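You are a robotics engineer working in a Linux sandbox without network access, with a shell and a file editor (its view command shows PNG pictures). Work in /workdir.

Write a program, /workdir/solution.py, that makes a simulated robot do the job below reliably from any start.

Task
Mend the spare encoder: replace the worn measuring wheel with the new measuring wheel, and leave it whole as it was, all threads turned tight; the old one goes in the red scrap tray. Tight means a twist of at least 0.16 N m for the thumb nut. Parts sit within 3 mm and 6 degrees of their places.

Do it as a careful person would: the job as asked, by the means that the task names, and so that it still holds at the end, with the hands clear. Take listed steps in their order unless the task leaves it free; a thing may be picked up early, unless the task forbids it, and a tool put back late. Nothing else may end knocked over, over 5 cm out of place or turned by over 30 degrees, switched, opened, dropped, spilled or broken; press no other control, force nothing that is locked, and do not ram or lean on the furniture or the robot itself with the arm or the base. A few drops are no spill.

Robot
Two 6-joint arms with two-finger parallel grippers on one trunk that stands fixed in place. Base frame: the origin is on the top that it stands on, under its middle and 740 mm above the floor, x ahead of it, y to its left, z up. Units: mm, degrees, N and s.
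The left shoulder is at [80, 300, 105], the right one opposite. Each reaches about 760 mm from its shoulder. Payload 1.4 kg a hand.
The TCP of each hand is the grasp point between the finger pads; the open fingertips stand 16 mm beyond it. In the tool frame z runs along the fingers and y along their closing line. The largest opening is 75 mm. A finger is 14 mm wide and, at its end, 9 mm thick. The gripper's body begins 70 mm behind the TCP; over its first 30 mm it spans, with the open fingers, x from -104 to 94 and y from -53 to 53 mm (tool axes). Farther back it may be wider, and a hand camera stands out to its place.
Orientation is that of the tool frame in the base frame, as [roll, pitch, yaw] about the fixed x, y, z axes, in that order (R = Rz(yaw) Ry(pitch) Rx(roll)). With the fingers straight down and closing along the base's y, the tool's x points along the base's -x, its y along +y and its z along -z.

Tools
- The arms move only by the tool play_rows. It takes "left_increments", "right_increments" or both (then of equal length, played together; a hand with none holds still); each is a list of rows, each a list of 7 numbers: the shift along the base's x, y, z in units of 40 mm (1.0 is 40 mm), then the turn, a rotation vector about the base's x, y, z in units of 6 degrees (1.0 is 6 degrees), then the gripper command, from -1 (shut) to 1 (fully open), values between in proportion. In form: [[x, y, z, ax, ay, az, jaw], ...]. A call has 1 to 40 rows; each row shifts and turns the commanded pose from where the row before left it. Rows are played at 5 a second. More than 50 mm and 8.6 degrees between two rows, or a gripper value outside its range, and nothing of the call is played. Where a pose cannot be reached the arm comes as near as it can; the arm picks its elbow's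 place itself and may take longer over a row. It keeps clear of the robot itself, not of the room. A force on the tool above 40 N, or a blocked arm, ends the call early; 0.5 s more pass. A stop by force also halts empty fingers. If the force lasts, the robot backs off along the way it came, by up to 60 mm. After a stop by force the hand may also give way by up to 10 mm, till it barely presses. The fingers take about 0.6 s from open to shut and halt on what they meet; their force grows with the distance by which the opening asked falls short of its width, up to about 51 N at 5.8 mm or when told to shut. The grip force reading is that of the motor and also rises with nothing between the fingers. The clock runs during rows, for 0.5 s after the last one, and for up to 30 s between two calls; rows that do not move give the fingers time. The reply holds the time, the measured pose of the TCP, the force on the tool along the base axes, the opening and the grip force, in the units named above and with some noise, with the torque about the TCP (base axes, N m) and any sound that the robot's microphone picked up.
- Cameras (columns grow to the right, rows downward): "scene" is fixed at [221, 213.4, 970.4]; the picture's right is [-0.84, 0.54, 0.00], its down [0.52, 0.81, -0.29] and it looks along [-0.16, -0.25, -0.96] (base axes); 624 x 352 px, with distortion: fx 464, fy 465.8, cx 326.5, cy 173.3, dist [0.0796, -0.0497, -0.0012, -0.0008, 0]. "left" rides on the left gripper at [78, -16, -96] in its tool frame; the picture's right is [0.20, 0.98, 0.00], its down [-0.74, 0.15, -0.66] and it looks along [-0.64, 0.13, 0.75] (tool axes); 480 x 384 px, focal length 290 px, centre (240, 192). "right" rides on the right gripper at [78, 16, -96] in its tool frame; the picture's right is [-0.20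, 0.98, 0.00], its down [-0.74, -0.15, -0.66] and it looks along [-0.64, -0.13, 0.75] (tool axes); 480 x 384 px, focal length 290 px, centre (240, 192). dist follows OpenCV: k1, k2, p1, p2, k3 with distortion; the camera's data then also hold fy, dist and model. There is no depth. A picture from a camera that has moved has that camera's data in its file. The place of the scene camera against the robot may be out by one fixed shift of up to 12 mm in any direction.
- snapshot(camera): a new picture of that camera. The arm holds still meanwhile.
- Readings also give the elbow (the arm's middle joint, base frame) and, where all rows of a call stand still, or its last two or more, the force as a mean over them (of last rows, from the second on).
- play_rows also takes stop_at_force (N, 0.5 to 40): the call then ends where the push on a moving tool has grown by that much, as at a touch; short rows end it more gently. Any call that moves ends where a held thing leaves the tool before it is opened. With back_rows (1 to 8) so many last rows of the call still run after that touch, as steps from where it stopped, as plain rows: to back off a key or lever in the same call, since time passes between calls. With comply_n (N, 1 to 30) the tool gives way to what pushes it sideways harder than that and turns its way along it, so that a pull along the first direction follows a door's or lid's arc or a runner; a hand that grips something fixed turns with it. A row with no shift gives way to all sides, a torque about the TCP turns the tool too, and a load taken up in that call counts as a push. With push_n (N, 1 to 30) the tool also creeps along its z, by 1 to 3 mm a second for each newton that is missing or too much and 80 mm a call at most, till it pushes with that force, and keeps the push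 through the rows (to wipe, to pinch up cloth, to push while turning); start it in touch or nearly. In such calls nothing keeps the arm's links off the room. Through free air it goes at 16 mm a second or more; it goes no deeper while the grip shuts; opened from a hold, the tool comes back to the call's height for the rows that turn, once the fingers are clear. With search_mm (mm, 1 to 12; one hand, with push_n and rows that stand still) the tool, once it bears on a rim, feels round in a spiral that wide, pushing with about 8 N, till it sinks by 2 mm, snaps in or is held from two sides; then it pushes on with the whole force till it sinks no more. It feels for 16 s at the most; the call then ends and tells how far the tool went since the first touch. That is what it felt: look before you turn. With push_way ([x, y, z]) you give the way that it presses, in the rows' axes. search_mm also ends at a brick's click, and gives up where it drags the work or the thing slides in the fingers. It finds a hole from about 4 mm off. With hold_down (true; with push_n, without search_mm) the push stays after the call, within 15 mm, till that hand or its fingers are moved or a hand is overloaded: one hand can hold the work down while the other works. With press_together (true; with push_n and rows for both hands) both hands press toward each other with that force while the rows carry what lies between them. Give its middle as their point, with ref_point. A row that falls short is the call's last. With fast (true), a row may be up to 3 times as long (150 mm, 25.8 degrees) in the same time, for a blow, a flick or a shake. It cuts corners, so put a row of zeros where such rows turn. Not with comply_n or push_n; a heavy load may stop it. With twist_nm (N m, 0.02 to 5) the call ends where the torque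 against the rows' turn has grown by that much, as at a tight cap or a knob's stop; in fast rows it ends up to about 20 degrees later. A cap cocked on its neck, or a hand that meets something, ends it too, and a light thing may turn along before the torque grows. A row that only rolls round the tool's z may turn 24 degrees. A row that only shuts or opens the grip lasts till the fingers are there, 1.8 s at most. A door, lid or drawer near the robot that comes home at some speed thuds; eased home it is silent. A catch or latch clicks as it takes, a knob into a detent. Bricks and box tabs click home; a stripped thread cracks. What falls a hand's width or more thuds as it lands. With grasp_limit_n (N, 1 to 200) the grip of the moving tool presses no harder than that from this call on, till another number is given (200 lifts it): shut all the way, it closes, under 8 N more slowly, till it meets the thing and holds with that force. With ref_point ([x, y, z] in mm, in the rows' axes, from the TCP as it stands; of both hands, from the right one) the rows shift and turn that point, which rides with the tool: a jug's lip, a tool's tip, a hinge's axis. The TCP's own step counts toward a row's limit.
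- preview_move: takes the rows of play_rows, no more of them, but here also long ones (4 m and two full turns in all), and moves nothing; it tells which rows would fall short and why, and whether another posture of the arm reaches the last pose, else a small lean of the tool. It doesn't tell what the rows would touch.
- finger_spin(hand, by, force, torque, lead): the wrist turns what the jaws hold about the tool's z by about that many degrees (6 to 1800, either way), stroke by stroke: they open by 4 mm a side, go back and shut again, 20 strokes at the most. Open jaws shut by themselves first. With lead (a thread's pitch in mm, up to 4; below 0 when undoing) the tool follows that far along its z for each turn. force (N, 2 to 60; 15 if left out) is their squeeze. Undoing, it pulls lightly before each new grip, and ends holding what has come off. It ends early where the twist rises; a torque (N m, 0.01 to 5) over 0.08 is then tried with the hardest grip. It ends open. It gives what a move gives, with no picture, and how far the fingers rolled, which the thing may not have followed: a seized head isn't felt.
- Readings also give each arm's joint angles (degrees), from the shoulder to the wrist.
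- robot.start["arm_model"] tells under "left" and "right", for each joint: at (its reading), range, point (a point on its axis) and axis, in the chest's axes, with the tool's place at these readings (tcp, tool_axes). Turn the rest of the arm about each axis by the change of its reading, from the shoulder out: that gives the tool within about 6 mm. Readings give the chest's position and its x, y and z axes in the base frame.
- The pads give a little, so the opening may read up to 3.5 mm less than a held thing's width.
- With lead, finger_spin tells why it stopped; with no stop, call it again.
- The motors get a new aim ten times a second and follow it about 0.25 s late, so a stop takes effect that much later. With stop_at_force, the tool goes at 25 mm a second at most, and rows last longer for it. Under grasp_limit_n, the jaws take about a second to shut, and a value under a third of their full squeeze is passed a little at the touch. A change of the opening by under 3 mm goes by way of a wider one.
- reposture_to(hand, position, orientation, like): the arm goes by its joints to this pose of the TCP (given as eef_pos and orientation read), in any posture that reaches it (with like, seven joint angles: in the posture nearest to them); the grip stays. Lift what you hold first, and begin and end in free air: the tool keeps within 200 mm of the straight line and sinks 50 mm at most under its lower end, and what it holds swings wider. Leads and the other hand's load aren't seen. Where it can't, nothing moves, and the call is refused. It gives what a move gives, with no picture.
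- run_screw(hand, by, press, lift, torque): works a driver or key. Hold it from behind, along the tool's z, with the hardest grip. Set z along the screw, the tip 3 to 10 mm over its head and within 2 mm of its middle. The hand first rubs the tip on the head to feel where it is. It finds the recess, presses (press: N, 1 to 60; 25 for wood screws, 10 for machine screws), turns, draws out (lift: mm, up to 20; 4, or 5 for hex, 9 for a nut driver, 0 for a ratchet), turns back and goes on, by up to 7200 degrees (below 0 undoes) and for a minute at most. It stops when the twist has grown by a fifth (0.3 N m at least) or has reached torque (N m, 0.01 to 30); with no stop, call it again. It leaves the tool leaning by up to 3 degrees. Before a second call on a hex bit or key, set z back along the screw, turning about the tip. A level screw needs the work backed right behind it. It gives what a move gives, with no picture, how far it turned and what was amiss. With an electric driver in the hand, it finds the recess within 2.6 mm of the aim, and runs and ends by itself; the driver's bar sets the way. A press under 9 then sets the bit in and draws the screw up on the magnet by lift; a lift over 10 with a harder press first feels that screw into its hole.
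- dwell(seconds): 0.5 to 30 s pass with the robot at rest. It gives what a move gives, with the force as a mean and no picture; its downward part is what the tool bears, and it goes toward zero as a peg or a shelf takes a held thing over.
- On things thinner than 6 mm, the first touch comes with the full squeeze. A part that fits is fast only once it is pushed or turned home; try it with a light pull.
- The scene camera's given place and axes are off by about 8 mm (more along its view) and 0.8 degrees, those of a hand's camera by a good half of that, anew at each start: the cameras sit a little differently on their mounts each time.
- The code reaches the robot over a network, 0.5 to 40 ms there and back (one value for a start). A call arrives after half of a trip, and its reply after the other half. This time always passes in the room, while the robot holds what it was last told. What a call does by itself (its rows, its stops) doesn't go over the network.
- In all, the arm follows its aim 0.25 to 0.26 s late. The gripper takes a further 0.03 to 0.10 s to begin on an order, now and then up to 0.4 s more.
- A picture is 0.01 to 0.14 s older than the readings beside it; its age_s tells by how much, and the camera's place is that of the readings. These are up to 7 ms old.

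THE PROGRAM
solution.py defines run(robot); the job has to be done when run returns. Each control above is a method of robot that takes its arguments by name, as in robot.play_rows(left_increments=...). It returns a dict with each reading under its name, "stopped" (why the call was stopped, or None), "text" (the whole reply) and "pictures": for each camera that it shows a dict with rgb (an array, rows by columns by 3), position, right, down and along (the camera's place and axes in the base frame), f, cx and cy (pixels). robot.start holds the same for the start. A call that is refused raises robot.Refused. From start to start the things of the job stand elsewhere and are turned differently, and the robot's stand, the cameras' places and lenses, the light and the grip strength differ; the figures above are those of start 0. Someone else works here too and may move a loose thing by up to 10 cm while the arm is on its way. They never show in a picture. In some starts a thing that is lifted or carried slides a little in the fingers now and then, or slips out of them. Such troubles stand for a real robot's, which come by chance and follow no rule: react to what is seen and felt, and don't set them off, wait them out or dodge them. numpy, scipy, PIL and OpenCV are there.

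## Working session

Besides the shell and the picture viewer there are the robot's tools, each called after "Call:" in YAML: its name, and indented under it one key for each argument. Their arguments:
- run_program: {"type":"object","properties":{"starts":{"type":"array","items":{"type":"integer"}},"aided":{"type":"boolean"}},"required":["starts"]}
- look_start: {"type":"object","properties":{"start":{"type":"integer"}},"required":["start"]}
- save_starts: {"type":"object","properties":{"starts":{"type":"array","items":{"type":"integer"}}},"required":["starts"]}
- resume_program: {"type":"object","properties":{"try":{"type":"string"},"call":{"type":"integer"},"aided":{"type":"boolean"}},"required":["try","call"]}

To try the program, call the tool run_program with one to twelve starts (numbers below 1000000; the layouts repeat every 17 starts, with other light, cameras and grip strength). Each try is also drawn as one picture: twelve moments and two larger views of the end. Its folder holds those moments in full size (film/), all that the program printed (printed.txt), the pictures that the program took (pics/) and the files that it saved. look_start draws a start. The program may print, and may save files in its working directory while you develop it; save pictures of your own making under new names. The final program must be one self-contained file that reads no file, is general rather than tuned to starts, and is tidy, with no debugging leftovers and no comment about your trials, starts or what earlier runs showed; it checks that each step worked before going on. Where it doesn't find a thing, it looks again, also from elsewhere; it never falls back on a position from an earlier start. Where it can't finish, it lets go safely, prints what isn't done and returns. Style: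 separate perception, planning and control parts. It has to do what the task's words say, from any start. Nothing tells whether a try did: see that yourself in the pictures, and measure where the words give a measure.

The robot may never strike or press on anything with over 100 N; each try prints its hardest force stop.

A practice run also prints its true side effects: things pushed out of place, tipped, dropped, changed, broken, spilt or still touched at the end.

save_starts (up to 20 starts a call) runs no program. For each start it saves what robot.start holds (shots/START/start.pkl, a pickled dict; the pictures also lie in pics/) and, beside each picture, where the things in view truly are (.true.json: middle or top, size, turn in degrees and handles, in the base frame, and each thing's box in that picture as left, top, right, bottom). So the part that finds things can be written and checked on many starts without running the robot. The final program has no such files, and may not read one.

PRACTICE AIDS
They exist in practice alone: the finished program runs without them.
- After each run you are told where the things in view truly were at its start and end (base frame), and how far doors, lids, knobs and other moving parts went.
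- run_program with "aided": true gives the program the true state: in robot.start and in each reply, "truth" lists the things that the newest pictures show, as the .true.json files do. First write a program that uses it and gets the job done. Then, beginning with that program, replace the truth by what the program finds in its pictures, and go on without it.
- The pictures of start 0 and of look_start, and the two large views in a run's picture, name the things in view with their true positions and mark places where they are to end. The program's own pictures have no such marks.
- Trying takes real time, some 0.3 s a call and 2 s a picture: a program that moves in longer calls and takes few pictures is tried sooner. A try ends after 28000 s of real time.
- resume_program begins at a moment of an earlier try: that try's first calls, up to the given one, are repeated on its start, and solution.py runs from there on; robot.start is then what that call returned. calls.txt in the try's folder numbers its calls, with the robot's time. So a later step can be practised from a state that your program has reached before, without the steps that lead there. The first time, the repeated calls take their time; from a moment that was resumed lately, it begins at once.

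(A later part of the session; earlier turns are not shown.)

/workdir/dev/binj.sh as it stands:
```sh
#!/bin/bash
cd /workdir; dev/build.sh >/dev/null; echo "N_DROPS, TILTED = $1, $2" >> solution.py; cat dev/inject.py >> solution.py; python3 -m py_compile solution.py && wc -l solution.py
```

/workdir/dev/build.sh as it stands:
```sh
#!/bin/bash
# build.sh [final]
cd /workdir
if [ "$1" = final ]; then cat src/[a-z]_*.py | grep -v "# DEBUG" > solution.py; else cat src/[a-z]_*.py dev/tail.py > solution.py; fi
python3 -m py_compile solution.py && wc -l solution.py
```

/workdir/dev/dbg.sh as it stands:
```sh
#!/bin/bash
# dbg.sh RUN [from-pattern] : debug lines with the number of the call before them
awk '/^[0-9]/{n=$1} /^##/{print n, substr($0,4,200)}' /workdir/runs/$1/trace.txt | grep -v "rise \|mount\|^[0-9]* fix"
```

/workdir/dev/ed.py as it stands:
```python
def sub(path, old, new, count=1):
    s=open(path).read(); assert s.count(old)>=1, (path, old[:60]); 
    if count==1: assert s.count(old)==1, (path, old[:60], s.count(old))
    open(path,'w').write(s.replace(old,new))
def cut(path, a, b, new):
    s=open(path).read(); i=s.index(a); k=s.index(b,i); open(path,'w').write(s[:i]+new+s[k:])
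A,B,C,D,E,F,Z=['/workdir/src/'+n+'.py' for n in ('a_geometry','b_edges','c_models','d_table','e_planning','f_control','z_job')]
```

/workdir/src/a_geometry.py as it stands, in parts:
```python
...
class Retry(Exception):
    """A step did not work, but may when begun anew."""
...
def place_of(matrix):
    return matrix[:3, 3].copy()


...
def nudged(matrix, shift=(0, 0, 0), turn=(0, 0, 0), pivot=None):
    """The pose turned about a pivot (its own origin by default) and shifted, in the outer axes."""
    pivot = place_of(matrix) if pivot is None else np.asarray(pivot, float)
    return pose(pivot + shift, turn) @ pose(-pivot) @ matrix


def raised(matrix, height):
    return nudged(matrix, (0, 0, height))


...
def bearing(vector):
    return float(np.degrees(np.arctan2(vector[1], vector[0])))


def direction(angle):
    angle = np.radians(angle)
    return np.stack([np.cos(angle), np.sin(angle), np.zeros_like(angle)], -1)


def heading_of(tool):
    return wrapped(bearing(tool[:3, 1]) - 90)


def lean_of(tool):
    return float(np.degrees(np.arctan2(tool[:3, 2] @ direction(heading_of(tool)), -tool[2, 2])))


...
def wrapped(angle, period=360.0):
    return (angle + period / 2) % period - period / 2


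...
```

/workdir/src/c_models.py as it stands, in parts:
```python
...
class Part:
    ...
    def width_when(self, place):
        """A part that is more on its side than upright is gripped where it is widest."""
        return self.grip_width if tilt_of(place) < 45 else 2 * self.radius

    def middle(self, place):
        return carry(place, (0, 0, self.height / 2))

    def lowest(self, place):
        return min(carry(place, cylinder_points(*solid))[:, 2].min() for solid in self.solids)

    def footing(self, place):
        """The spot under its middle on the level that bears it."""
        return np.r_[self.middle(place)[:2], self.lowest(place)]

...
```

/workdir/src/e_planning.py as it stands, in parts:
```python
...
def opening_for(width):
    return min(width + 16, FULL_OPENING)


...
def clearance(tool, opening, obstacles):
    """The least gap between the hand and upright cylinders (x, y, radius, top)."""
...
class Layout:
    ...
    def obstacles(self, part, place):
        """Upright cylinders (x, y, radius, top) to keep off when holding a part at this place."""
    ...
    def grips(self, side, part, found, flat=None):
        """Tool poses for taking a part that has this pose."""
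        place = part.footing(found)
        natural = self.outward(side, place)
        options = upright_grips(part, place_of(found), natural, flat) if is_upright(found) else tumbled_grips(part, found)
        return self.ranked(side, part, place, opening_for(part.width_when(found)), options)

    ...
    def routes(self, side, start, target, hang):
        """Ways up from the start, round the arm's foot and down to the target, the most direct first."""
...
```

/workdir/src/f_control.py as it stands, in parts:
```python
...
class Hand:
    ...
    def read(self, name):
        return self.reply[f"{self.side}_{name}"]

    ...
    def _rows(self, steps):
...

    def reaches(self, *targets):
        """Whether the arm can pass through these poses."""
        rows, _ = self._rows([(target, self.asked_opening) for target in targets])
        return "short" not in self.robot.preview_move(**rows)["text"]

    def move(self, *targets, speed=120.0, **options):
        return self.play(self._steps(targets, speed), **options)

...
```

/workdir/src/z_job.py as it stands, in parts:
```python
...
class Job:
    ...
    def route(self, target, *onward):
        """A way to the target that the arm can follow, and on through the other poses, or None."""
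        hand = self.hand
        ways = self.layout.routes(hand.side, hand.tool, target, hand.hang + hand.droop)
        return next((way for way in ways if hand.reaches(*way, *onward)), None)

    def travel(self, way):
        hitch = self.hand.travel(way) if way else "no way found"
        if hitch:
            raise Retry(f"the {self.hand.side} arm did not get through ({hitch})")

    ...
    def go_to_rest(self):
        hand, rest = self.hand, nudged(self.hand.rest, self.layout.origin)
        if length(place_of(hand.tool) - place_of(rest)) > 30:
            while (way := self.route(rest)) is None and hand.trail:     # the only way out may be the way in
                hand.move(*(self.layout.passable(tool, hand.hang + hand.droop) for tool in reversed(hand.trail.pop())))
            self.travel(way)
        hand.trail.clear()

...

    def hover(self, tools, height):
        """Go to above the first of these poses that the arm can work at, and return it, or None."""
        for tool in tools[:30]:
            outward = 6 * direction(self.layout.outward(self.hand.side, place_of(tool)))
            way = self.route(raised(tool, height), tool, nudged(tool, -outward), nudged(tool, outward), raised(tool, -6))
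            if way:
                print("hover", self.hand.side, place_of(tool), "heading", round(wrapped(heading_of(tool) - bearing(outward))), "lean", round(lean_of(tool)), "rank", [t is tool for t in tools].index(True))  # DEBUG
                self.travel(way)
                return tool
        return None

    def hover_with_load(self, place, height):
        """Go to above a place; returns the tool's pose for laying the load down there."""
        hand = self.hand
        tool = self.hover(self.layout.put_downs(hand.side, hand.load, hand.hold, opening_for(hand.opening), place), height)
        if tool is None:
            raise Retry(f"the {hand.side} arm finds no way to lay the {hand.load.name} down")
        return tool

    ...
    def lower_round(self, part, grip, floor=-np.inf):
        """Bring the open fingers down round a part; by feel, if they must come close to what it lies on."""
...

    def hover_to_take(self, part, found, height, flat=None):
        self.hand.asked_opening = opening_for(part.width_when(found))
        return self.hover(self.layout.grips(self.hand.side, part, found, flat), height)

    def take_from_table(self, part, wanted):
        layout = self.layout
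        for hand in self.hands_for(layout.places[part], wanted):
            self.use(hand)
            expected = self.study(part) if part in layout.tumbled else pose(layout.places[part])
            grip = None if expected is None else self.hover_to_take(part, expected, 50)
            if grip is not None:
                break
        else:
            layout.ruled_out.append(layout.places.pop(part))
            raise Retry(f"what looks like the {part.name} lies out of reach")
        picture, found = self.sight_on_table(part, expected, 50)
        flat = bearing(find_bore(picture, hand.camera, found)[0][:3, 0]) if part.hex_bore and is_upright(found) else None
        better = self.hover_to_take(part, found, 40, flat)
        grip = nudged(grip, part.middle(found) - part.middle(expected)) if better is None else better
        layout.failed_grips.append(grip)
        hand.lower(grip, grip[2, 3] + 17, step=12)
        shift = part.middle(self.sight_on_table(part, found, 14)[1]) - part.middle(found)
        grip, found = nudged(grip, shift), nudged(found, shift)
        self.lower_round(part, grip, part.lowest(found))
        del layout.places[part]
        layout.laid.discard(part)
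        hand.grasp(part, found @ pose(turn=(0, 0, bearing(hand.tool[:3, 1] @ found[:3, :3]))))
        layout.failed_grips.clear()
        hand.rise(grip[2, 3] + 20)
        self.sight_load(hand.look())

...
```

```bash
cd /workdir && cat > /tmp/e5.py <<'EOF'
exec(open('/workdir/dev/ed.py').read())
cut(F,'    def reaches(self','    def move(self','''    def preview(self, *targets):
        """What the robot says about passing through these poses."""
        rows, _ = self._rows([(target, self.asked_opening) for target in targets])
        return self.robot.preview_move(**rows)["text"]

''')
cut(Z,'''        ways = self.layout.routes(hand.side''','    def travel(self','''        for way in self.layout.routes(hand.side, hand.tool, target, hand.hang + hand.droop):
            verdict = hand.preview(*way, *onward)
            if "short" not in verdict:
                return way
            if onward and "no clear posture" in verdict:
                break
        return None

''')
cut(Z,'    def hover(self, tools, height):','    def hover_with_load','''    def hover(self, tools, height):
        """Go to above the first of these poses that the arm can work at, by way of its rest if need be.

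        Returns that pose, or None.
        """
        for tool in tools[:20]:
            outward = 6 * direction(self.layout.outward(self.hand.side, place_of(tool)))
            way = self.route(raised(tool, height), tool, nudged(tool, -outward), nudged(tool, outward), raised(tool, -6))
            if way:
                print("hover", self.hand.side, place_of(tool), "heading", round(wrapped(heading_of(tool) - bearing(outward))), "lean", round(lean_of(tool)), "rank", [t is tool for t in tools].index(True))  # DEBUG
                self.travel(way)
                return tool
        if tools and self.hand.trail:
            self.go_to_rest()
            return self.hover(tools, height)
        return None

''')
sub(Z,'''        better = self.hover_to_take(part, found, 40, flat)
        grip = nudged(grip, part.middle(found) - part.middle(expected)) if better is None else better
''','''        fallback = nudged(grip, part.middle(found) - part.middle(expected))
        grip = self.hover([*layout.grips(hand.side, part, found, flat)[:12], fallback], 40)
        if grip is None:
            raise Retry(f"the {hand.side} arm finds no way to the {part.name}")
''')
sub(Z,'''            grip = None if expected is None else self.hover_to_take(part, expected, 50)
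            if grip is not None:
                break
''','''            if expected is not None:
                hand.asked_opening = opening_for(part.width_when(expected))
                if (grip := self.hover(layout.grips(hand.side, part, expected), 50)) is not None:
                    break
''')
cut(Z,'    def hover_to_take','    def take_from_table','')
sub(Z,'''        self.lower_round(part, grip, part.lowest(found))
''','''        if clearance(grip, hand.opening, layout.obstacles(part, part.footing(found))) < 6:
            hand.grip(part.width_when(found) + 9)
        self.lower_round(part, grip, part.lowest(found))
''')
EOF
python3 /tmp/e5.py; grep -n "reaches(" src/*.py; sed -n '/def take_from_table/,/def reach_for_seated/p' src/z_job.py; dev/dbg.sh 025_start244 | grep -v held | sed -n '10,40p' | cut -c1-160
```

```text
    def take_from_table(self, part, wanted):
        layout = self.layout
        for hand in self.hands_for(layout.places[part], wanted):
            self.use(hand)
            expected = self.study(part) if part in layout.tumbled else pose(layout.places[part])
            if expected is not None:
                hand.asked_opening = opening_for(part.width_when(expected))
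                if (grip := self.hover(layout.grips(hand.side, part, expected), 50)) is not None:
                    break
        else:
            layout.ruled_out.append(layout.places.pop(part))
            raise Retry(f"what looks like the {part.name} lies out of reach")
        picture, found = self.sight_on_table(part, expected, 50)
        flat = bearing(find_bore(picture, hand.camera, found)[0][:3, 0]) if part.hex_bore and is_upright(found) else None
        fallback = nudged(grip, part.middle(found) - part.middle(expected))
        grip = self.hover([*layout.grips(hand.side, part, found, flat)[:12], fallback], 40)
        if grip is None:
            raise Retry(f"the {hand.side} arm finds no way to the {part.name}")
        layout.failed_grips.append(grip)
        hand.lower(grip, grip[2, 3] + 17, step=12)
        shift = part.middle(self.sight_on_table(part, found, 14)[1]) - part.middle(found)
        grip, found = nudged(grip, shift), nudged(found, shift)
        if clearance(grip, hand.opening, layout.obstacles(part, part.footing(found))) < 6:
            hand.grip(part.width_when(found) + 9)
        self.lower_round(part, grip, part.lowest(found))
        del layout.places[part]
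        layout.laid.discard(part)
        hand.grasp(part, found @ pose(turn=(0, 0, bearing(hand.tool[:3, 1] @ found[:3, :3]))))
        layout.failed_grips.clear()
        hand.rise(grip[2, 3] + 20)
        self.sight_load(hand.look())

    def reach_for_seated(self, part, heading):
150 set down [260.3  60.3  -2.1] 0
173 miss [-0.6  1.3  0.1  0.3  0.1  0.1] 0.0
176 hover right [ 221.  -143.9   33.7] heading 0 lean 8 rank 0
178 bore in hand 0.2 20.3
178 spot scrap tray [ 221.  -140.5    0. ] 0.82
189 set down [ 220.7 -139.1    1.6] 1
198 table worn wheel [ 218.8 -143.     1.9] 1 46 1.0 48
198 spot scrap tray [ 224.6 -138.2    0. ] 0.47
425 hover left [121.7 189.5  30.1] heading 44 lean -10 rank 16
427 table new wheel [123.3 193.   -1.4] 0 -132 0.99 79
540 hover left [125.1 192.9  28.7] heading 54 lean -10 rank 8
544 table new wheel [125.8 193.7  -8.8] 4 -3 0.85 62
549 miss [-0.8  1.4 -3.8  0.5 -0.2 -0.2] 7.9
556 bore in hand 2.9 7.5
557 hover left [304.6 134.6  34.9] heading 0 lean -6 rank 0
564 set down [306.9 133.9   2. ] 0
573 hover left [305.7 134.7  29.9] heading 0 lean 8 rank 0
575 table new wheel [309.  131.3  -1.4] 1 -40 0.94 81
576 hover left [307.7 132.2  28.9] heading 0 lean 8 rank 0
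580 table new wheel [309.9 132.1  -1.4] 0 -9 0.93 76
583 miss [-0.1  0.1  0.4  0.2 -0.3  0.1] 0.0
587 bore in hand -0.6 20.3
590 bore in hand 1.0 22.4
593 bore in hand -0.0 22.8
593 miss [ 2.4 -0.5 -0.3 -0.3  0.3  0.2]
611 gap -0.8 [ 0.1  0.  49.8  0.2  0.  -0.2]
617 spindle new wheel [ 0.  -0.1 -0.1  0.   0.   0. ] 0.94 76
618 hover left [260.3  60.3  17.3] heading 0 lean 0 rank 0
620 table washer [258.7  64.5  -3.3] 0 8 0.94 45
621 hover left [258.7  64.5  14.1] heading 0 lean 0 rank 0
625 table washer [258.3  64.   -2.9] 0 25 0.98 47
```

```bash
cd /workdir && sed -i 's/for tool in tools\[:20\]/for tool in tools[:40]/; s/found, flat)\[:12\]/found, flat)[:30]/' src/z_job.py && python3 - <<'EOF'
import glob,re,numpy as np
np.set_printoptions(precision=1,suppress=True)
for f in sorted(glob.glob('runs/02[1-5]*/trace.txt')):
    ls=[l for l in open(f) if l.startswith('## ') and not l.startswith(('## hover','## fix','## rise'))]
    for a,b,c in zip(ls,ls[1:],ls[2:]):
        if a.startswith('## table') and b.startswith('## table') and c.startswith('## miss'):
            p,q=(np.array(re.findall(r'-?[\d.]+',x.split('[')[1].split(']')[0]),float) for x in (a,b))
            m=np.array(re.findall(r'-?[\d.]+',c),float)
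            if abs(q-p)[2]>2.5 or m[2]<-2.5: print(f[5:17],a[9:-1],'|',b.split(']')[1].strip(),q-p,c[3:-1])
EOF
```

```text
022_start224 washer [223.8 -50.   -4.6] 1 -82 0.94 45 | 1 -141 0.98 47 [ 0.2 -0.4  3.2] miss [-1.1  2.3  0.3  0.7  0.2  0.1] 6.4
022_start224 washer [ 217.4 -110.5    0.5] 88 39 0.67 22 | 87 39 0.56 15 [-1.8 -0.7  0.1] miss [ -1.9   0.5 -18.    0.6   0.2  -0. ] 7.2
022_start227 new wheel [139.  190.3  -1.5] 0 -102 0.88 76 | 2 -134 0.75 51 [1.5 2.5 3.2] miss [ 0.7  0.6 -0.2  0.1 -0.3 -0. ] 0.0
022_start228 worn wheel [327.   23.5  -0.1] 172 151 0.58 23 | 171 139 0.54 21 [ 0.9 -0.4 -0.4] miss [ -1.2  -1.  -10.9  -0.6   0.6   0.3] 7.5
022_start228 worn wheel [327.   24.5   0.2] 171 150 0.57 23 | 178 -153 0.56 22 [ 0.1 -0.9 -0.6] miss [-1.5 -1.2 -6.3 -0.7  0.7  0.1] 6.7
022_start228 worn wheel [327.6  23.7  -0.8] 172 157 0.58 24 | 171 146 0.5 17 [ 0.8 -0.6 -0.1] miss [ -1.   -1.8 -10.3  -0.6   0.5   0.1] 7.3
022_start228 new wheel [ 22.4 155.   -1. ] 0 119 0.81 70 | 1 83 0.9 74 [-2.1 -0.4 -0.1] miss [ -0.5   3.5 -12.2   0.9  -0.2   0.3] 9.9
022_start228 new wheel [ 22.5 154.9  -1.5] 0 132 0.87 75 | 0 96 0.88 72 [-1.9  0.   0.6] miss [ -0.1   2.4 -13.3   0.6  -0.4   0.2] 8.6
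022_start228 new wheel [ 22.5 154.7  -1.2] 0 109 0.87 75 | 1 82 0.89 73 [-1.8  0.3 -0.6] miss [ -0.    4.  -14.    1.   -0.3   0.2] 9.3
022_start228 new wheel [ 22.5 154.8  -0.9] 0 131 0.85 73 | 1 82 0.89 73 [-1.8  0.3  0.2] miss [ -0.    5.1 -13.1   1.5  -0.2   0.3] 8.2
022_start228 new wheel [ 22.2 155.   -1.2] 0 149 0.85 73 | 1 84 0.87 71 [-1.2  0.2  0.2] miss [  0.8   2.5 -13.2   0.6  -0.3   0.1] 9.6
022_start228 new wheel [ 22.5 155.   -1.1] 0 124 0.87 75 | 0 99 0.9 74 [-1.5  0.6  0.5] miss [  0.4   5.4 -13.5   1.4  -0.2  -0. ] 9.0
022_start228 new wheel [ 22.5 155.1  -0.9] 0 172 0.87 75 | 1 83 0.9 74 [-1.7 -0.2 -0.1] miss [ -0.    4.2 -13.6   1.4  -0.2  -0.1] 8.8
022_start228 new wheel [ 22.3 155.3  -1.1] 0 119 0.87 75 | 0 98 0.86 71 [-1.5 -0.2  0.4] miss [  0.3   5.2 -13.5   1.3  -0.   -0.2] 9.0
025_start228 new wheel [ 20.7 154.7   2.8] 0 100 0.85 73 | 1 54 0.95 70 [-5.6  0.8 -0.9] miss [ -1.6   1.1 -10.6   0.5   0.1   0.2] 6.8
025_start244 new wheel [123.3 193.   -1.4] 0 -132 0.99 79 | 4 -3 0.85 62 [ 2.5  0.7 -7.4] miss [-0.8  1.4 -3.8  0.5 -0.2 -0.2] 7.9
```

```bash
cd /workdir && dev/binj.sh 2 0.35
```

```text
1905 solution.py
```

Call:
run_program:
  starts: [228,244,222,226,230,231,250,251,252,253,254,255]
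  aided: true

```text
start 228: the program ran to its end; ended at 663 s after 830 calls; force stops 0; side effects: none; picture: runs/026_start228/film.png
truly, at the start (base frame, mm): new measuring wheel middle [32.0, 167.0, 12.0], turned -81.0 degrees; thumb nut middle [130.0, 30.0, 111.0], turned -90.0 degrees; worn measuring wheel middle [130.0, 30.0, 78.0], turned -90.0 degrees; red scrap tray top [203.0, -133.0, 4.0], turned -91.0 degrees; scrap tray middle [203.0, -133.0, 14.0], turned -91.0 degrees
truly, at the end (base frame, mm): new measuring wheel middle [56.0, -31.0, 17.0], turned 173.0 degrees; clamp washer middle [256.0, 78.0, 5.0], turned -77.0 degrees; thumb nut middle [196.0, 144.0, 11.0], turned -5.0 degrees; worn measuring wheel middle [209.0, -136.0, 16.0], turned 20.0 degrees; red scrap tray top [204.0, -138.0, 4.0], turned -92.0 degrees; scrap tray middle [204.0, -138.0, 14.0], turned -92.0 degrees
Plan {'x': 0, 'new wheel': [1, False], 'worn wheel': [0, True]}
Drop tilted worn wheel
Setback: the worn wheel slipped out of the fingers.
Setback: the fingers did not get down to the new wheel.
Setback: the new wheel has slid in the fingers.
Drop new wheel [141.3   9.1 174. ]
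Setback: the new wheel slipped out of the fingers.
Setback: what looks like the new wheel lies out of reach.
Setback: what looks like the new wheel lies out of reach.
Setback: what looks like the new wheel lies out of reach.
Setback: what looks like the new wheel lies out of reach.
Setback: the new wheel is not where it was.
Setback: what looks like the new wheel lies out of reach.
Setback: what looks like the new wheel lies out of reach.
Setback: what looks like the new wheel lies out of reach.
Setback: what looks like the new wheel lies out of reach.
Stopped: it failed 12 times.  Not done: fit the new wheel; refit the washer; tighten the thumb nut

start 244: the program ran to its end; ended at 862 s after 591 calls; force stops 0; side effects: none; picture: runs/026_start244/film.png
truly, at the start (base frame, mm): new measuring wheel middle [122.0, 191.0, 12.0], turned -83.0 degrees; thumb nut middle [130.0, 30.0, 111.0], turned -90.0 degrees; worn measuring wheel middle [130.0, 30.0, 78.0], turned -90.0 degrees; red scrap tray top [222.0, -146.0, 4.0], turned -88.0 degrees; scrap tray middle [222.0, -146.0, 14.0], turned -88.0 degrees
truly, at the end (base frame, mm): new measuring wheel middle [130.0, 30.0, 78.0], turned -150.0 degrees; clamp washer middle [129.0, 30.0, 95.0], turned -95.0 degrees; thumb nut middle [130.0, 30.0, 111.0], turned 140.0 degrees; worn measuring wheel middle [228.0, -147.0, 16.0], turned -167.0 degrees; red scrap tray top [223.0, -146.0, 4.0], turned -88.0 degrees; scrap tray middle [223.0, -146.0, 14.0], turned -88.0 degrees
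Plan {'x': 0, 'thumb nut': [0, True], 'worn wheel': [0, False]}
Drop tilted thumb nut
Setback: the thumb nut slipped out of the fingers.
Drop worn wheel [212.9 -99.2 126.8]
Setback: the worn wheel slipped out of the fingers.
Done: the new wheel is on, the thumb nut is tight and the worn wheel is in the tray.

start 222: the program ran to its end; ended at 750 s after 461 calls; force stops 0; side effects: none; picture: runs/026_start222/film.png
truly, at the start (base frame, mm): new measuring wheel middle [198.0, 184.0, 12.0], turned -65.0 degrees; thumb nut middle [130.0, 30.0, 111.0], turned -90.0 degrees; worn measuring wheel middle [130.0, 30.0, 78.0], turned -90.0 degrees; red scrap tray top [190.0, -190.0, 4.0], turned -103.0 degrees; scrap tray middle [190.0, -190.0, 14.0], turned -103.0 degrees
truly, at the end (base frame, mm): new measuring wheel middle [130.0, 30.0, 78.0], turned -90.0 degrees; clamp washer middle [130.0, 30.0, 95.0], turned -97.0 degrees; thumb nut middle [130.0, 30.0, 111.0], turned 8.0 degrees; worn measuring wheel middle [189.0, -186.0, 16.0], turned -53.0 degrees; red scrap tray top [190.0, -191.0, 4.0], turned -103.0 degrees; scrap tray middle [190.0, -191.0, 14.0], turned -103.0 degrees
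Plan {'x': 0, 'new wheel': [0, False], 'worn wheel': [0, False]}
Drop worn wheel [200.5 -98.4 128.6]
Setback: the worn wheel slipped out of the fingers.
Drop new wheel [159.9  81.9 159.8]
Setback: the new wheel slipped out of the fingers.
Done: the new wheel is on, the thumb nut is tight and the worn wheel is in the tray.

start 226: the program ran to its end; ended at 758 s after 444 calls; force stops 0; side effects: none; picture: runs/026_start226/film.png
truly, at the start (base frame, mm): new measuring wheel middle [142.0, 167.0, 12.0], turned -43.0 degrees; clamp washer middle [130.0, 30.0, 95.0], turned -90.0 degrees; thumb nut middle [130.0, 30.0, 111.0], turned -90.0 degrees; worn measuring wheel middle [130.0, 30.0, 78.0], turned -90.0 degrees; red scrap tray top [239.0, -124.0, 4.0], turned -70.0 degrees; scrap tray middle [239.0, -124.0, 14.0], turned -70.0 degrees
truly, at the end (base frame, mm): new measuring wheel middle [130.0, 30.0, 78.0], turned -89.0 degrees; clamp washer middle [130.0, 31.0, 95.0], turned 98.0 degrees; thumb nut middle [130.0, 30.0, 111.0], turned 30.0 degrees; worn measuring wheel middle [238.0, -126.0, 16.0], turned -106.0 degrees; red scrap tray top [240.0, -126.0, 4.0], turned -70.0 degrees; scrap tray middle [240.0, -126.0, 14.0], turned -70.0 degrees
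Plan {'x': 0, 'washer': [1, True], 'worn wheel': [0, False]}
Drop worn wheel [ 225.7 -113.7  122.6]
Setback: the worn wheel slipped out of the fingers.
Drop tilted washer
Setback: the washer slipped out of the fingers.
Done: the new wheel is on, the thumb nut is tight and the worn wheel is in the tray.

start 230: the program ran to its end; ended at 781 s after 532 calls; force stops 0; side effects: none; picture: runs/026_start230/film.png
truly, at the start (base frame, mm): new measuring wheel middle [191.0, 211.0, 12.0], turned -37.0 degrees; thumb nut middle [130.0, 30.0, 111.0], turned -90.0 degrees; worn measuring wheel middle [130.0, 30.0, 78.0], turned -90.0 degrees; red scrap tray top [222.0, -174.0, 4.0], turned -104.0 degrees; scrap tray middle [222.0, -174.0, 14.0], turned -104.0 degrees
truly, at the end (base frame, mm): new measuring wheel middle [130.0, 30.0, 78.0], turned 30.0 degrees; clamp washer middle [130.0, 31.0, 95.0], turned 54.0 degrees; thumb nut middle [130.0, 30.0, 111.0], turned 27.0 degrees; worn measuring wheel middle [222.0, -176.0, 16.0], turned -115.0 degrees; red scrap tray top [223.0, -174.0, 4.0], turned -104.0 degrees; scrap tray middle [223.0, -174.0, 14.0], turned -104.0 degrees
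Plan {'x': 0, 'worn wheel': [0, False], 'washer': [1, True]}
Drop worn wheel [ 232.5 -164.   118.6]
Setback: the worn wheel slipped out of the fingers.
Setback: the worn wheel slipped out of the fingers.
Drop tilted washer
Setback: the washer slipped out of the fingers.
Done: the new wheel is on, the thumb nut is tight and the worn wheel is in the tray.

start 231: the program ran to its end; ended at 774 s after 490 calls; force stops 0; side effects: none; picture: runs/026_start231/film.png
truly, at the start (base frame, mm): new measuring wheel middle [165.0, 234.0, 12.0], turned -79.0 degrees; thumb nut middle [130.0, 30.0, 111.0], turned -90.0 degrees; worn measuring wheel middle [130.0, 30.0, 78.0], turned -90.0 degrees; red scrap tray top [239.0, -118.0, 4.0], turned -91.0 degrees; scrap tray middle [239.0, -118.0, 14.0], turned -91.0 degrees
truly, at the end (base frame, mm): new measuring wheel middle [130.0, 30.0, 78.0], turned -92.0 degrees; clamp washer middle [130.0, 30.0, 95.0], turned -98.0 degrees; thumb nut middle [130.0, 30.0, 111.0], turned 12.0 degrees; worn measuring wheel middle [241.0, -118.0, 16.0], turned -105.0 degrees; red scrap tray top [239.0, -118.0, 4.0], turned -91.0 degrees; scrap tray middle [239.0, -118.0, 14.0], turned -91.0 degrees
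Plan {'x': 0, 'worn wheel': [1, True], 'new wheel': [0, False]}
Drop new wheel [134.6  31.9 161.7]
Setback: the new wheel slipped out of the fingers.
Setback: the encoder was not made out.
Done: the new wheel is on, the thumb nut is tight and the worn wheel is in the tray.

start 250: the program ran to its end; ended at 463 s after 464 calls; force stops 6, the hardest at 60 N; side effects: wheel new on the floor; picture: runs/026_start250/film.png
truly, at the start (base frame, mm): new measuring wheel middle [38.0, 120.0, 12.0], turned -104.0 degrees; thumb nut middle [130.0, 30.0, 111.0], turned -90.0 degrees; worn measuring wheel middle [130.0, 30.0, 78.0], turned -90.0 degrees; red scrap tray top [198.0, -120.0, 4.0], turned -71.0 degrees; scrap tray middle [198.0, -120.0, 14.0], turned -71.0 degrees
truly, at the end (base frame, mm): clamp washer middle [255.0, 76.0, 5.0], turned -73.0 degrees; thumb nut middle [203.0, 157.0, 11.0], turned -6.0 degrees; worn measuring wheel middle [201.0, -120.0, 16.0], turned -98.0 degrees; red scrap tray top [198.0, -120.0, 4.0], turned -71.0 degrees; scrap tray middle [198.0, -120.0, 14.0], turned -71.0 degrees
Plan {'x': 0, 'new wheel': [0, False], 'thumb nut': [1, False]}
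Drop new wheel [141.7  10.3 159.6]
Setback: the new wheel slipped out of the fingers.
Setback: the new wheel is not where it was.
Setback: the new wheel is not where it was.
Setback: the left arm did not get through (stopped in row 15 (left hand): the force on the tool passed its limit at 40 N (the readings are from after the stop); the commanded pose is now the measured one).
Setback: the new wheel is not where it was.
Setback: the left arm did not get through (stopped in row 12 (left hand): the force on the tool passed its limit at 40 N (the readings are from after the stop); the commanded pose is now the measured one).
Setback: the left arm did not get through (stopped in row 5 (left hand): the force on the tool passed its limit at 43 N (the readings are from after the stop); the commanded pose is now the measured one).
Setback: the left arm did not get through (stopped in row 5 (left hand): the force on the tool passed its limit at 40 N (the readings are from after the stop); the commanded pose is now the measured one).
Setback: the left arm did not get through (stopped in row 12 (left hand): the force on the tool passed its limit at 60 N (the readings are from after the stop); the commanded pose is now the measured one).
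Setback: the left arm did not get through (stopped in row 5 (left hand): the force on the tool passed its limit at 47 N (the readings are from after the stop); the commanded pose is now the measured one).
Setback: the left arm did not get through (no way found).
Setback: the left arm did not get through (no way found).
Stopped: it failed 12 times.  Not done: fit the new wheel; refit the washer; tighten the thumb nut
The left hand could not be cleared: the left arm did not get through (no way found).
The left hand could not be cleared: the left arm did not get through (no way found).

start 251: the program ran to its end; ended at 776 s after 1050 calls; force stops 0; side effects: none; picture: runs/026_start251/film.png
truly, at the start (base frame, mm): new measuring wheel middle [14.0, 150.0, 12.0], turned -34.0 degrees; thumb nut middle [130.0, 30.0, 111.0], turned -90.0 degrees; worn measuring wheel middle [130.0, 30.0, 78.0], turned -90.0 degrees; red scrap tray top [229.0, -109.0, 4.0], turned -109.0 degrees; scrap tray middle [229.0, -109.0, 14.0], turned -109.0 degrees
truly, at the end (base frame, mm): new measuring wheel middle [130.0, 30.0, 78.0], turned -29.0 degrees; clamp washer middle [130.0, 31.0, 95.0], turned 107.0 degrees; thumb nut middle [130.0, 30.0, 111.0], turned -23.0 degrees; worn measuring wheel middle [231.0, -109.0, 16.0], turned -102.0 degrees; red scrap tray top [229.0, -109.0, 4.0], turned -109.0 degrees; scrap tray middle [229.0, -109.0, 14.0], turned -109.0 degrees
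Plan {'x': 0, 'thumb nut': [1, False], 'washer': [0, True]}
Drop tilted washer
Setback: the washer slipped out of the fingers.
Drop thumb nut [180.6  91.1 133.2]
Setback: the thumb nut slipped out of the fingers.
Done: the new wheel is on, the thumb nut is tight and the worn wheel is in the tray.

start 252: the program ran to its end; ended at 931 s after 662 calls; force stops 0; side effects: none; picture: runs/026_start252/film.png
truly, at the start (base frame, mm): new measuring wheel middle [12.0, 148.0, 12.0], turned -97.0 degrees; thumb nut middle [130.0, 30.0, 111.0], turned -90.0 degrees; worn measuring wheel middle [130.0, 30.0, 78.0], turned -90.0 degrees; red scrap tray top [172.0, -127.0, 4.0], turned -69.0 degrees; scrap tray middle [172.0, -127.0, 14.0], turned -69.0 degrees
truly, at the end (base frame, mm): new measuring wheel middle [130.0, 30.0, 78.0], turned 90.0 degrees; clamp washer middle [131.0, 30.0, 95.0], turned -97.0 degrees; thumb nut middle [130.0, 30.0, 111.0], turned -154.0 degrees; worn measuring wheel middle [174.0, -128.0, 16.0], turned -92.0 degrees; red scrap tray top [172.0, -127.0, 4.0], turned -69.0 degrees; scrap tray middle [172.0, -127.0, 14.0], turned -69.0 degrees
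Plan {'x': 0, 'new wheel': [0, True], 'thumb nut': [1, True]}
Drop tilted new wheel
Setback: the new wheel slipped out of the fingers.
Setback: the left arm did not get through (out of reach).
Drop tilted thumb nut
Setback: the thumb nut slipped out of the fingers.
Setback: the fingers did not get down to the thumb nut.
Done: the new wheel is on, the thumb nut is tight and the worn wheel is in the tray.

start 253: the program ran to its end; ended at 783 s after 576 calls; force stops 0; side effects: none; picture: runs/026_start253/film.png
truly, at the start (base frame, mm): new measuring wheel middle [101.0, 147.0, 12.0], turned -67.0 degrees; clamp washer middle [130.0, 30.0, 95.0], turned -90.0 degrees; thumb nut middle [130.0, 30.0, 111.0], turned -90.0 degrees; worn measuring wheel middle [130.0, 30.0, 78.0], turned -90.0 degrees; red scrap tray top [219.0, -177.0, 4.0], turned -58.0 degrees; scrap tray middle [219.0, -177.0, 14.0], turned -58.0 degrees
truly, at the end (base frame, mm): new measuring wheel middle [130.0, 30.0, 78.0], turned 31.0 degrees; clamp washer middle [129.0, 30.0, 95.0], turned -51.0 degrees; thumb nut middle [130.0, 30.0, 111.0], turned -82.0 degrees; worn measuring wheel middle [221.0, -181.0, 16.0], turned -112.0 degrees; red scrap tray top [219.0, -177.0, 4.0], turned -58.0 degrees; scrap tray middle [219.0, -177.0, 14.0], turned -58.0 degrees
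Plan {'x': 0, 'washer': [0, True], 'thumb nut': [0, False]}
Drop thumb nut [184.5  48.  152.1]
Setback: the thumb nut slipped out of the fingers.
Drop tilted washer
Setback: the washer slipped out of the fingers.
Setback: the washer slipped out of the fingers.
Done: the new wheel is on, the thumb nut is tight and the worn wheel is in the tray.

start 254: the program ran to its end; ended at 616 s after 406 calls; force stops 0; side effects: none; picture: runs/026_start254/film.png
truly, at the start (base frame, mm): new measuring wheel middle [45.0, 153.0, 12.0], turned -36.0 degrees; thumb nut middle [130.0, 30.0, 111.0], turned -90.0 degrees; worn measuring wheel middle [130.0, 30.0, 78.0], turned -90.0 degrees; red scrap tray top [167.0, -160.0, 4.0], turned -97.0 degrees; scrap tray middle [167.0, -160.0, 14.0], turned -97.0 degrees
truly, at the end (base frame, mm): new measuring wheel middle [-36.0, 141.0, 12.0], turned 85.0 degrees; clamp washer middle [253.0, 74.0, 5.0], turned -78.0 degrees; thumb nut middle [205.0, 146.0, 11.0], turned -5.0 degrees; worn measuring wheel middle [164.0, -167.0, 16.0], turned -54.0 degrees; red scrap tray top [167.0, -160.0, 4.0], turned -97.0 degrees; scrap tray middle [167.0, -160.0, 14.0], turned -97.0 degrees
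Plan {'x': 0, 'new wheel': [0, False], 'thumb nut': [1, False]}
Setback: the left arm did not get through (out of reach).
Drop new wheel [114.3  13.3 158.5]
Setback: the new wheel slipped out of the fingers.
Setback: what looks like the new wheel lies out of reach.
Setback: the new wheel is not where it was.
Setback: what looks like the new wheel lies out of reach.
Setback: what looks like the new wheel lies out of reach.
Setback: the new wheel is not where it was.
Setback: what looks like the new wheel lies out of reach.
Setback: the new wheel is not where it was.
Setback: the new wheel is not where it was.
Setback: the new wheel is not where it was.
Setback: the new wheel is not where it was.
Stopped: it failed 12 times.  Not done: fit the new wheel; refit the washer; tighten the thumb nut

start 255: the program ran to its end; ended at 848 s after 582 calls; force stops 0; side effects: none; picture: runs/026_start255/film.png
truly, at the start (base frame, mm): new measuring wheel middle [151.0, 184.0, 12.0], turned -57.0 degrees; clamp washer middle [130.0, 30.0, 95.0], turned -90.0 degrees; thumb nut middle [130.0, 30.0, 111.0], turned -90.0 degrees; worn measuring wheel middle [130.0, 30.0, 78.0], turned -90.0 degrees; red scrap tray top [245.0, -165.0, 4.0], turned -91.0 degrees; scrap tray middle [245.0, -165.0, 14.0], turned -91.0 degrees
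truly, at the end (base frame, mm): new measuring wheel middle [130.0, 30.0, 78.0], turned -32.0 degrees; clamp washer middle [130.0, 30.0, 95.0], turned -97.0 degrees; thumb nut middle [130.0, 30.0, 111.0], turned 3.0 degrees; worn measuring wheel middle [246.0, -169.0, 16.0], turned -174.0 degrees; red scrap tray top [245.0, -165.0, 4.0], turned -91.0 degrees; scrap tray middle [245.0, -165.0, 14.0], turned -91.0 degrees
Plan {'x': 0, 'new wheel': [0, True], 'worn wheel': [0, False]}
Drop worn wheel [140.4  10.3 159.6]
Setback: the worn wheel slipped out of the fingers.
Drop tilted new wheel
Setback: the new wheel slipped out of the fingers.
Setback: the new wheel slipped out of the fingers.
Done: the new wheel is on, the thumb nut is tight and the worn wheel is in the tray.
```

```bash
cd /workdir && dev/dbg.sh 026_start250 | grep -v "held\|bore" | sed -n '14,80p' | cut -c1-170; grep -E "stopped in row" runs/026_start250/trace.txt | grep -v "^##" | grep -v torque | cut -c1-260
```

```text
166 spot scrap tray [ 208.9 -135.6    0. ] 0.84
177 set down [ 208.7 -135.5    1.1] 0
186 table worn wheel [ 207.9 -137.9    1.1] 1 94 1.0 48
186 spot scrap tray [ 209.7 -133.     0. ] 0.47
189 hover left [ 48.9 101.2  29.9] heading 60 lean 8 rank 0
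191 table new wheel [47.3 99.2 -0.2] 1 64 0.96 82
192 hover left [45.9 99.3 30.2] heading 88 lean 8 rank 0
196 table new wheel [47.9 98.8 -0.3] 1 82 0.9 74
199 miss [-0.3  0.3 -0.2  0.   0.2 -0.3] 0.0
204 Drop new wheel [141.7  10.3 159.6]
207 Setback: the new wheel slipped out of the fingers.
211 spindle new wheel [-0.2 -0.2 -0.8 -0.1  0.  -0. ] 0.19 15
214 spot new wheel None 0.13
215 spot new wheel [277.1 412.5   0. ] 0.49
216 hover left [275.9 411.8  29.9] heading 0 lean 8 rank 0
218 spot new wheel [393.6 405.6   0. ] 0.45
219 hover left [275.7 412.8  29.9] heading -45 lean 8 rank 0
221 spot new wheel [276. 416.   0.] 0.4
221 lying new wheel [(3, 73, 90), (2, 90, -58), (2, 108, -90), (0, 70, 91), (-1, 86, 125), (-8, 86, 129), (-9, 90, 124)] [262.7 405.3  -3.4] [np.float64(0.38)]
221 spot new wheel None 0.33
221 Setback: the new wheel is not where it was.
226 spindle new wheel [-0.4  0.4 14.4 -0.3 -0.  -0. ] 0.16 14
229 spot new wheel None 0.16
230 spot new wheel [380.8 393.6   0. ] 0.37
231 hover left [379.7 392.8  29.9] heading 15 lean 8 rank 0
233 spot new wheel [363.7 416.2   0. ] 0.45
234 hover left [362.4 415.6  29.9] heading 0 lean 8 rank 0
236 spot new wheel None 0.33
237 hover left [362.4 416.6  29.9] heading -45 lean 8 rank 0
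239 spot new wheel [354.8 416.4   0. ] 0.37
239 lying new wheel [(6, 89, 131), (4, 74, 90), (-4, 71, 91), (-13, 97, 43), (-13, 108, -37), (-13, 179, 51), (-14, 88, -1)] [357.8 423.7   1.3] [np.float64(0.37)]
239 spot new wheel None 0.3
239 Setback: the new wheel is not where it was.
244 spindle new wheel [ 0.2  0.  -1.7 -0.   0.1  0. ] 0.18 15
247 spot new wheel [  9.4 393.8   0. ] 0.23
249 hover left [ 10.8 393.8  29.9] heading 61 lean 8 rank 1
250 Setback: the left arm did not get through (stopped in row 15 (left hand): the force on the tool passed its limit at 40 N (the readings are from after the stop); the c
254 hover left [ 10.8 393.8  29.9] heading 61 lean 8 rank 1
256 spot new wheel None 0.12
284 hover left [  8.2 395.   30.1] heading 15 lean -10 rank 27
286 spot new wheel None 0.13
286 lying new wheel [(-4, 90, -88), (-7, 87, 91), (-10, 82, -176), (-15, 106, 0), (-15, 109, -84), (-15, 113, 45), (-16, 176, 48)] [  8.8 402.8   1.2] [np.float64(0.26)]
286 spot new wheel None 0.13
286 Setback: the new wheel is not where it was.
288 Setback: the left arm did not get through (stopped in row 12 (left hand): the force on the tool passed its limit at 40 N (the readings are from after the stop); the c
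290 Setback: the left arm did not get through (stopped in row 5 (left hand): the force on the tool passed its limit at 43 N (the readings are from after the stop); the co
292 Setback: the left arm did not get through (stopped in row 5 (left hand): the force on the tool passed its limit at 40 N (the readings are from after the stop); the co
301 Setback: the left arm did not get through (stopped in row 12 (left hand): the force on the tool passed its limit at 60 N (the readings are from after the stop); the c
303 Setback: the left arm did not get through (stopped in row 5 (left hand): the force on the tool passed its limit at 47 N (the readings are from after the stop); the co
422 Setback: the left arm did not get through (no way found).
436 Setback: the left arm did not get through (no way found).
436 Stopped: it failed 12 times.  Not done: fit the new wheel; refit the washer; tighten the thumb nut
450 The left hand could not be cleared: the left arm did not get through (no way found).
464 The left hand could not be cleared: the left arm did not get through (no way found).
464 real time 419
250 travel<_dropping_travel<travel<hover<study<take_ t427.3 l d[-306.3  115.9   -8.     2.    11.2  179.2] p[238.1, 401.3, 156.1] o[-155.1, -9.2, -110.6] F[-0.4, -0.9, -0.5] Mz-0.09 w71.9 g0.1 stops so far: 1, the hardest at 40 N | stopped in row 15 (left hand
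288 travel<_dropping_travel<travel<go_to_rest<persis t446.6 l d[ 308.9 -117.2    7.8    7.     3.1 -133.4] p[27.5, 447.9, 130.9] o[165.4, -4.1, -78.3] F[0.0, 1.0, 1.4] Mz-0.03 w74.8 g0.1 the left forearm leant on something, up to 29 N | stops so far: 2, the ha
290 travel<_dropping_travel<travel<go_to_rest<persis t448.1 l d[ 269.4 -148.    -2.1  -15.   -10.5  -97.2] p[12.7, 452.0, 151.5] o[148.6, -3.6, -85.2] F[-0.5, -2.4, -1.3] Mz0.07 w71.8 g0.1 stops so far: 3, the hardest at 43 N | stopped in row 5 (left hand): th
292 travel<_dropping_travel<travel<go_to_rest<persis t449.5 l d[ 284.2 -152.1  -22.7  -30.6  -16.6  -89.5] p[10.6, 465.1, 171.0] o[138.3, -3.1, -94.6] F[1.5, 1.2, 2.0] Mz0.0 w75.0 g0.1 stops so far: 4, the hardest at 43 N | stopped in row 5 (left hand): the fo
301 travel<_dropping_travel<travel<go_to_rest<persis t452.5 l d[ 286.3 -165.2  -42.2   -2.9  -44.2  -80.8] p[43.9, 466.5, 168.9] o[166.3, -6.7, -101.9] F[-38.6, -4.3, 2.5] Mz3.49 w75.1 g1.3 stops so far: 5, the hardest at 60 N | stopped in row 12 (left hand): 
303 travel<_dropping_travel<travel<go_to_rest<persis t453.9 l d[ 253.  -166.6  -40.1  -14.5  -12.   -73.1] p[38.5, 464.6, 170.4] o[162.7, -6.2, -99.3] F[0.6, 2.3, 1.6] Mz0.1 w74.9 g0.1 stops so far: 6, the hardest at 60 N | stopped in row 5 (left hand): the fo
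```

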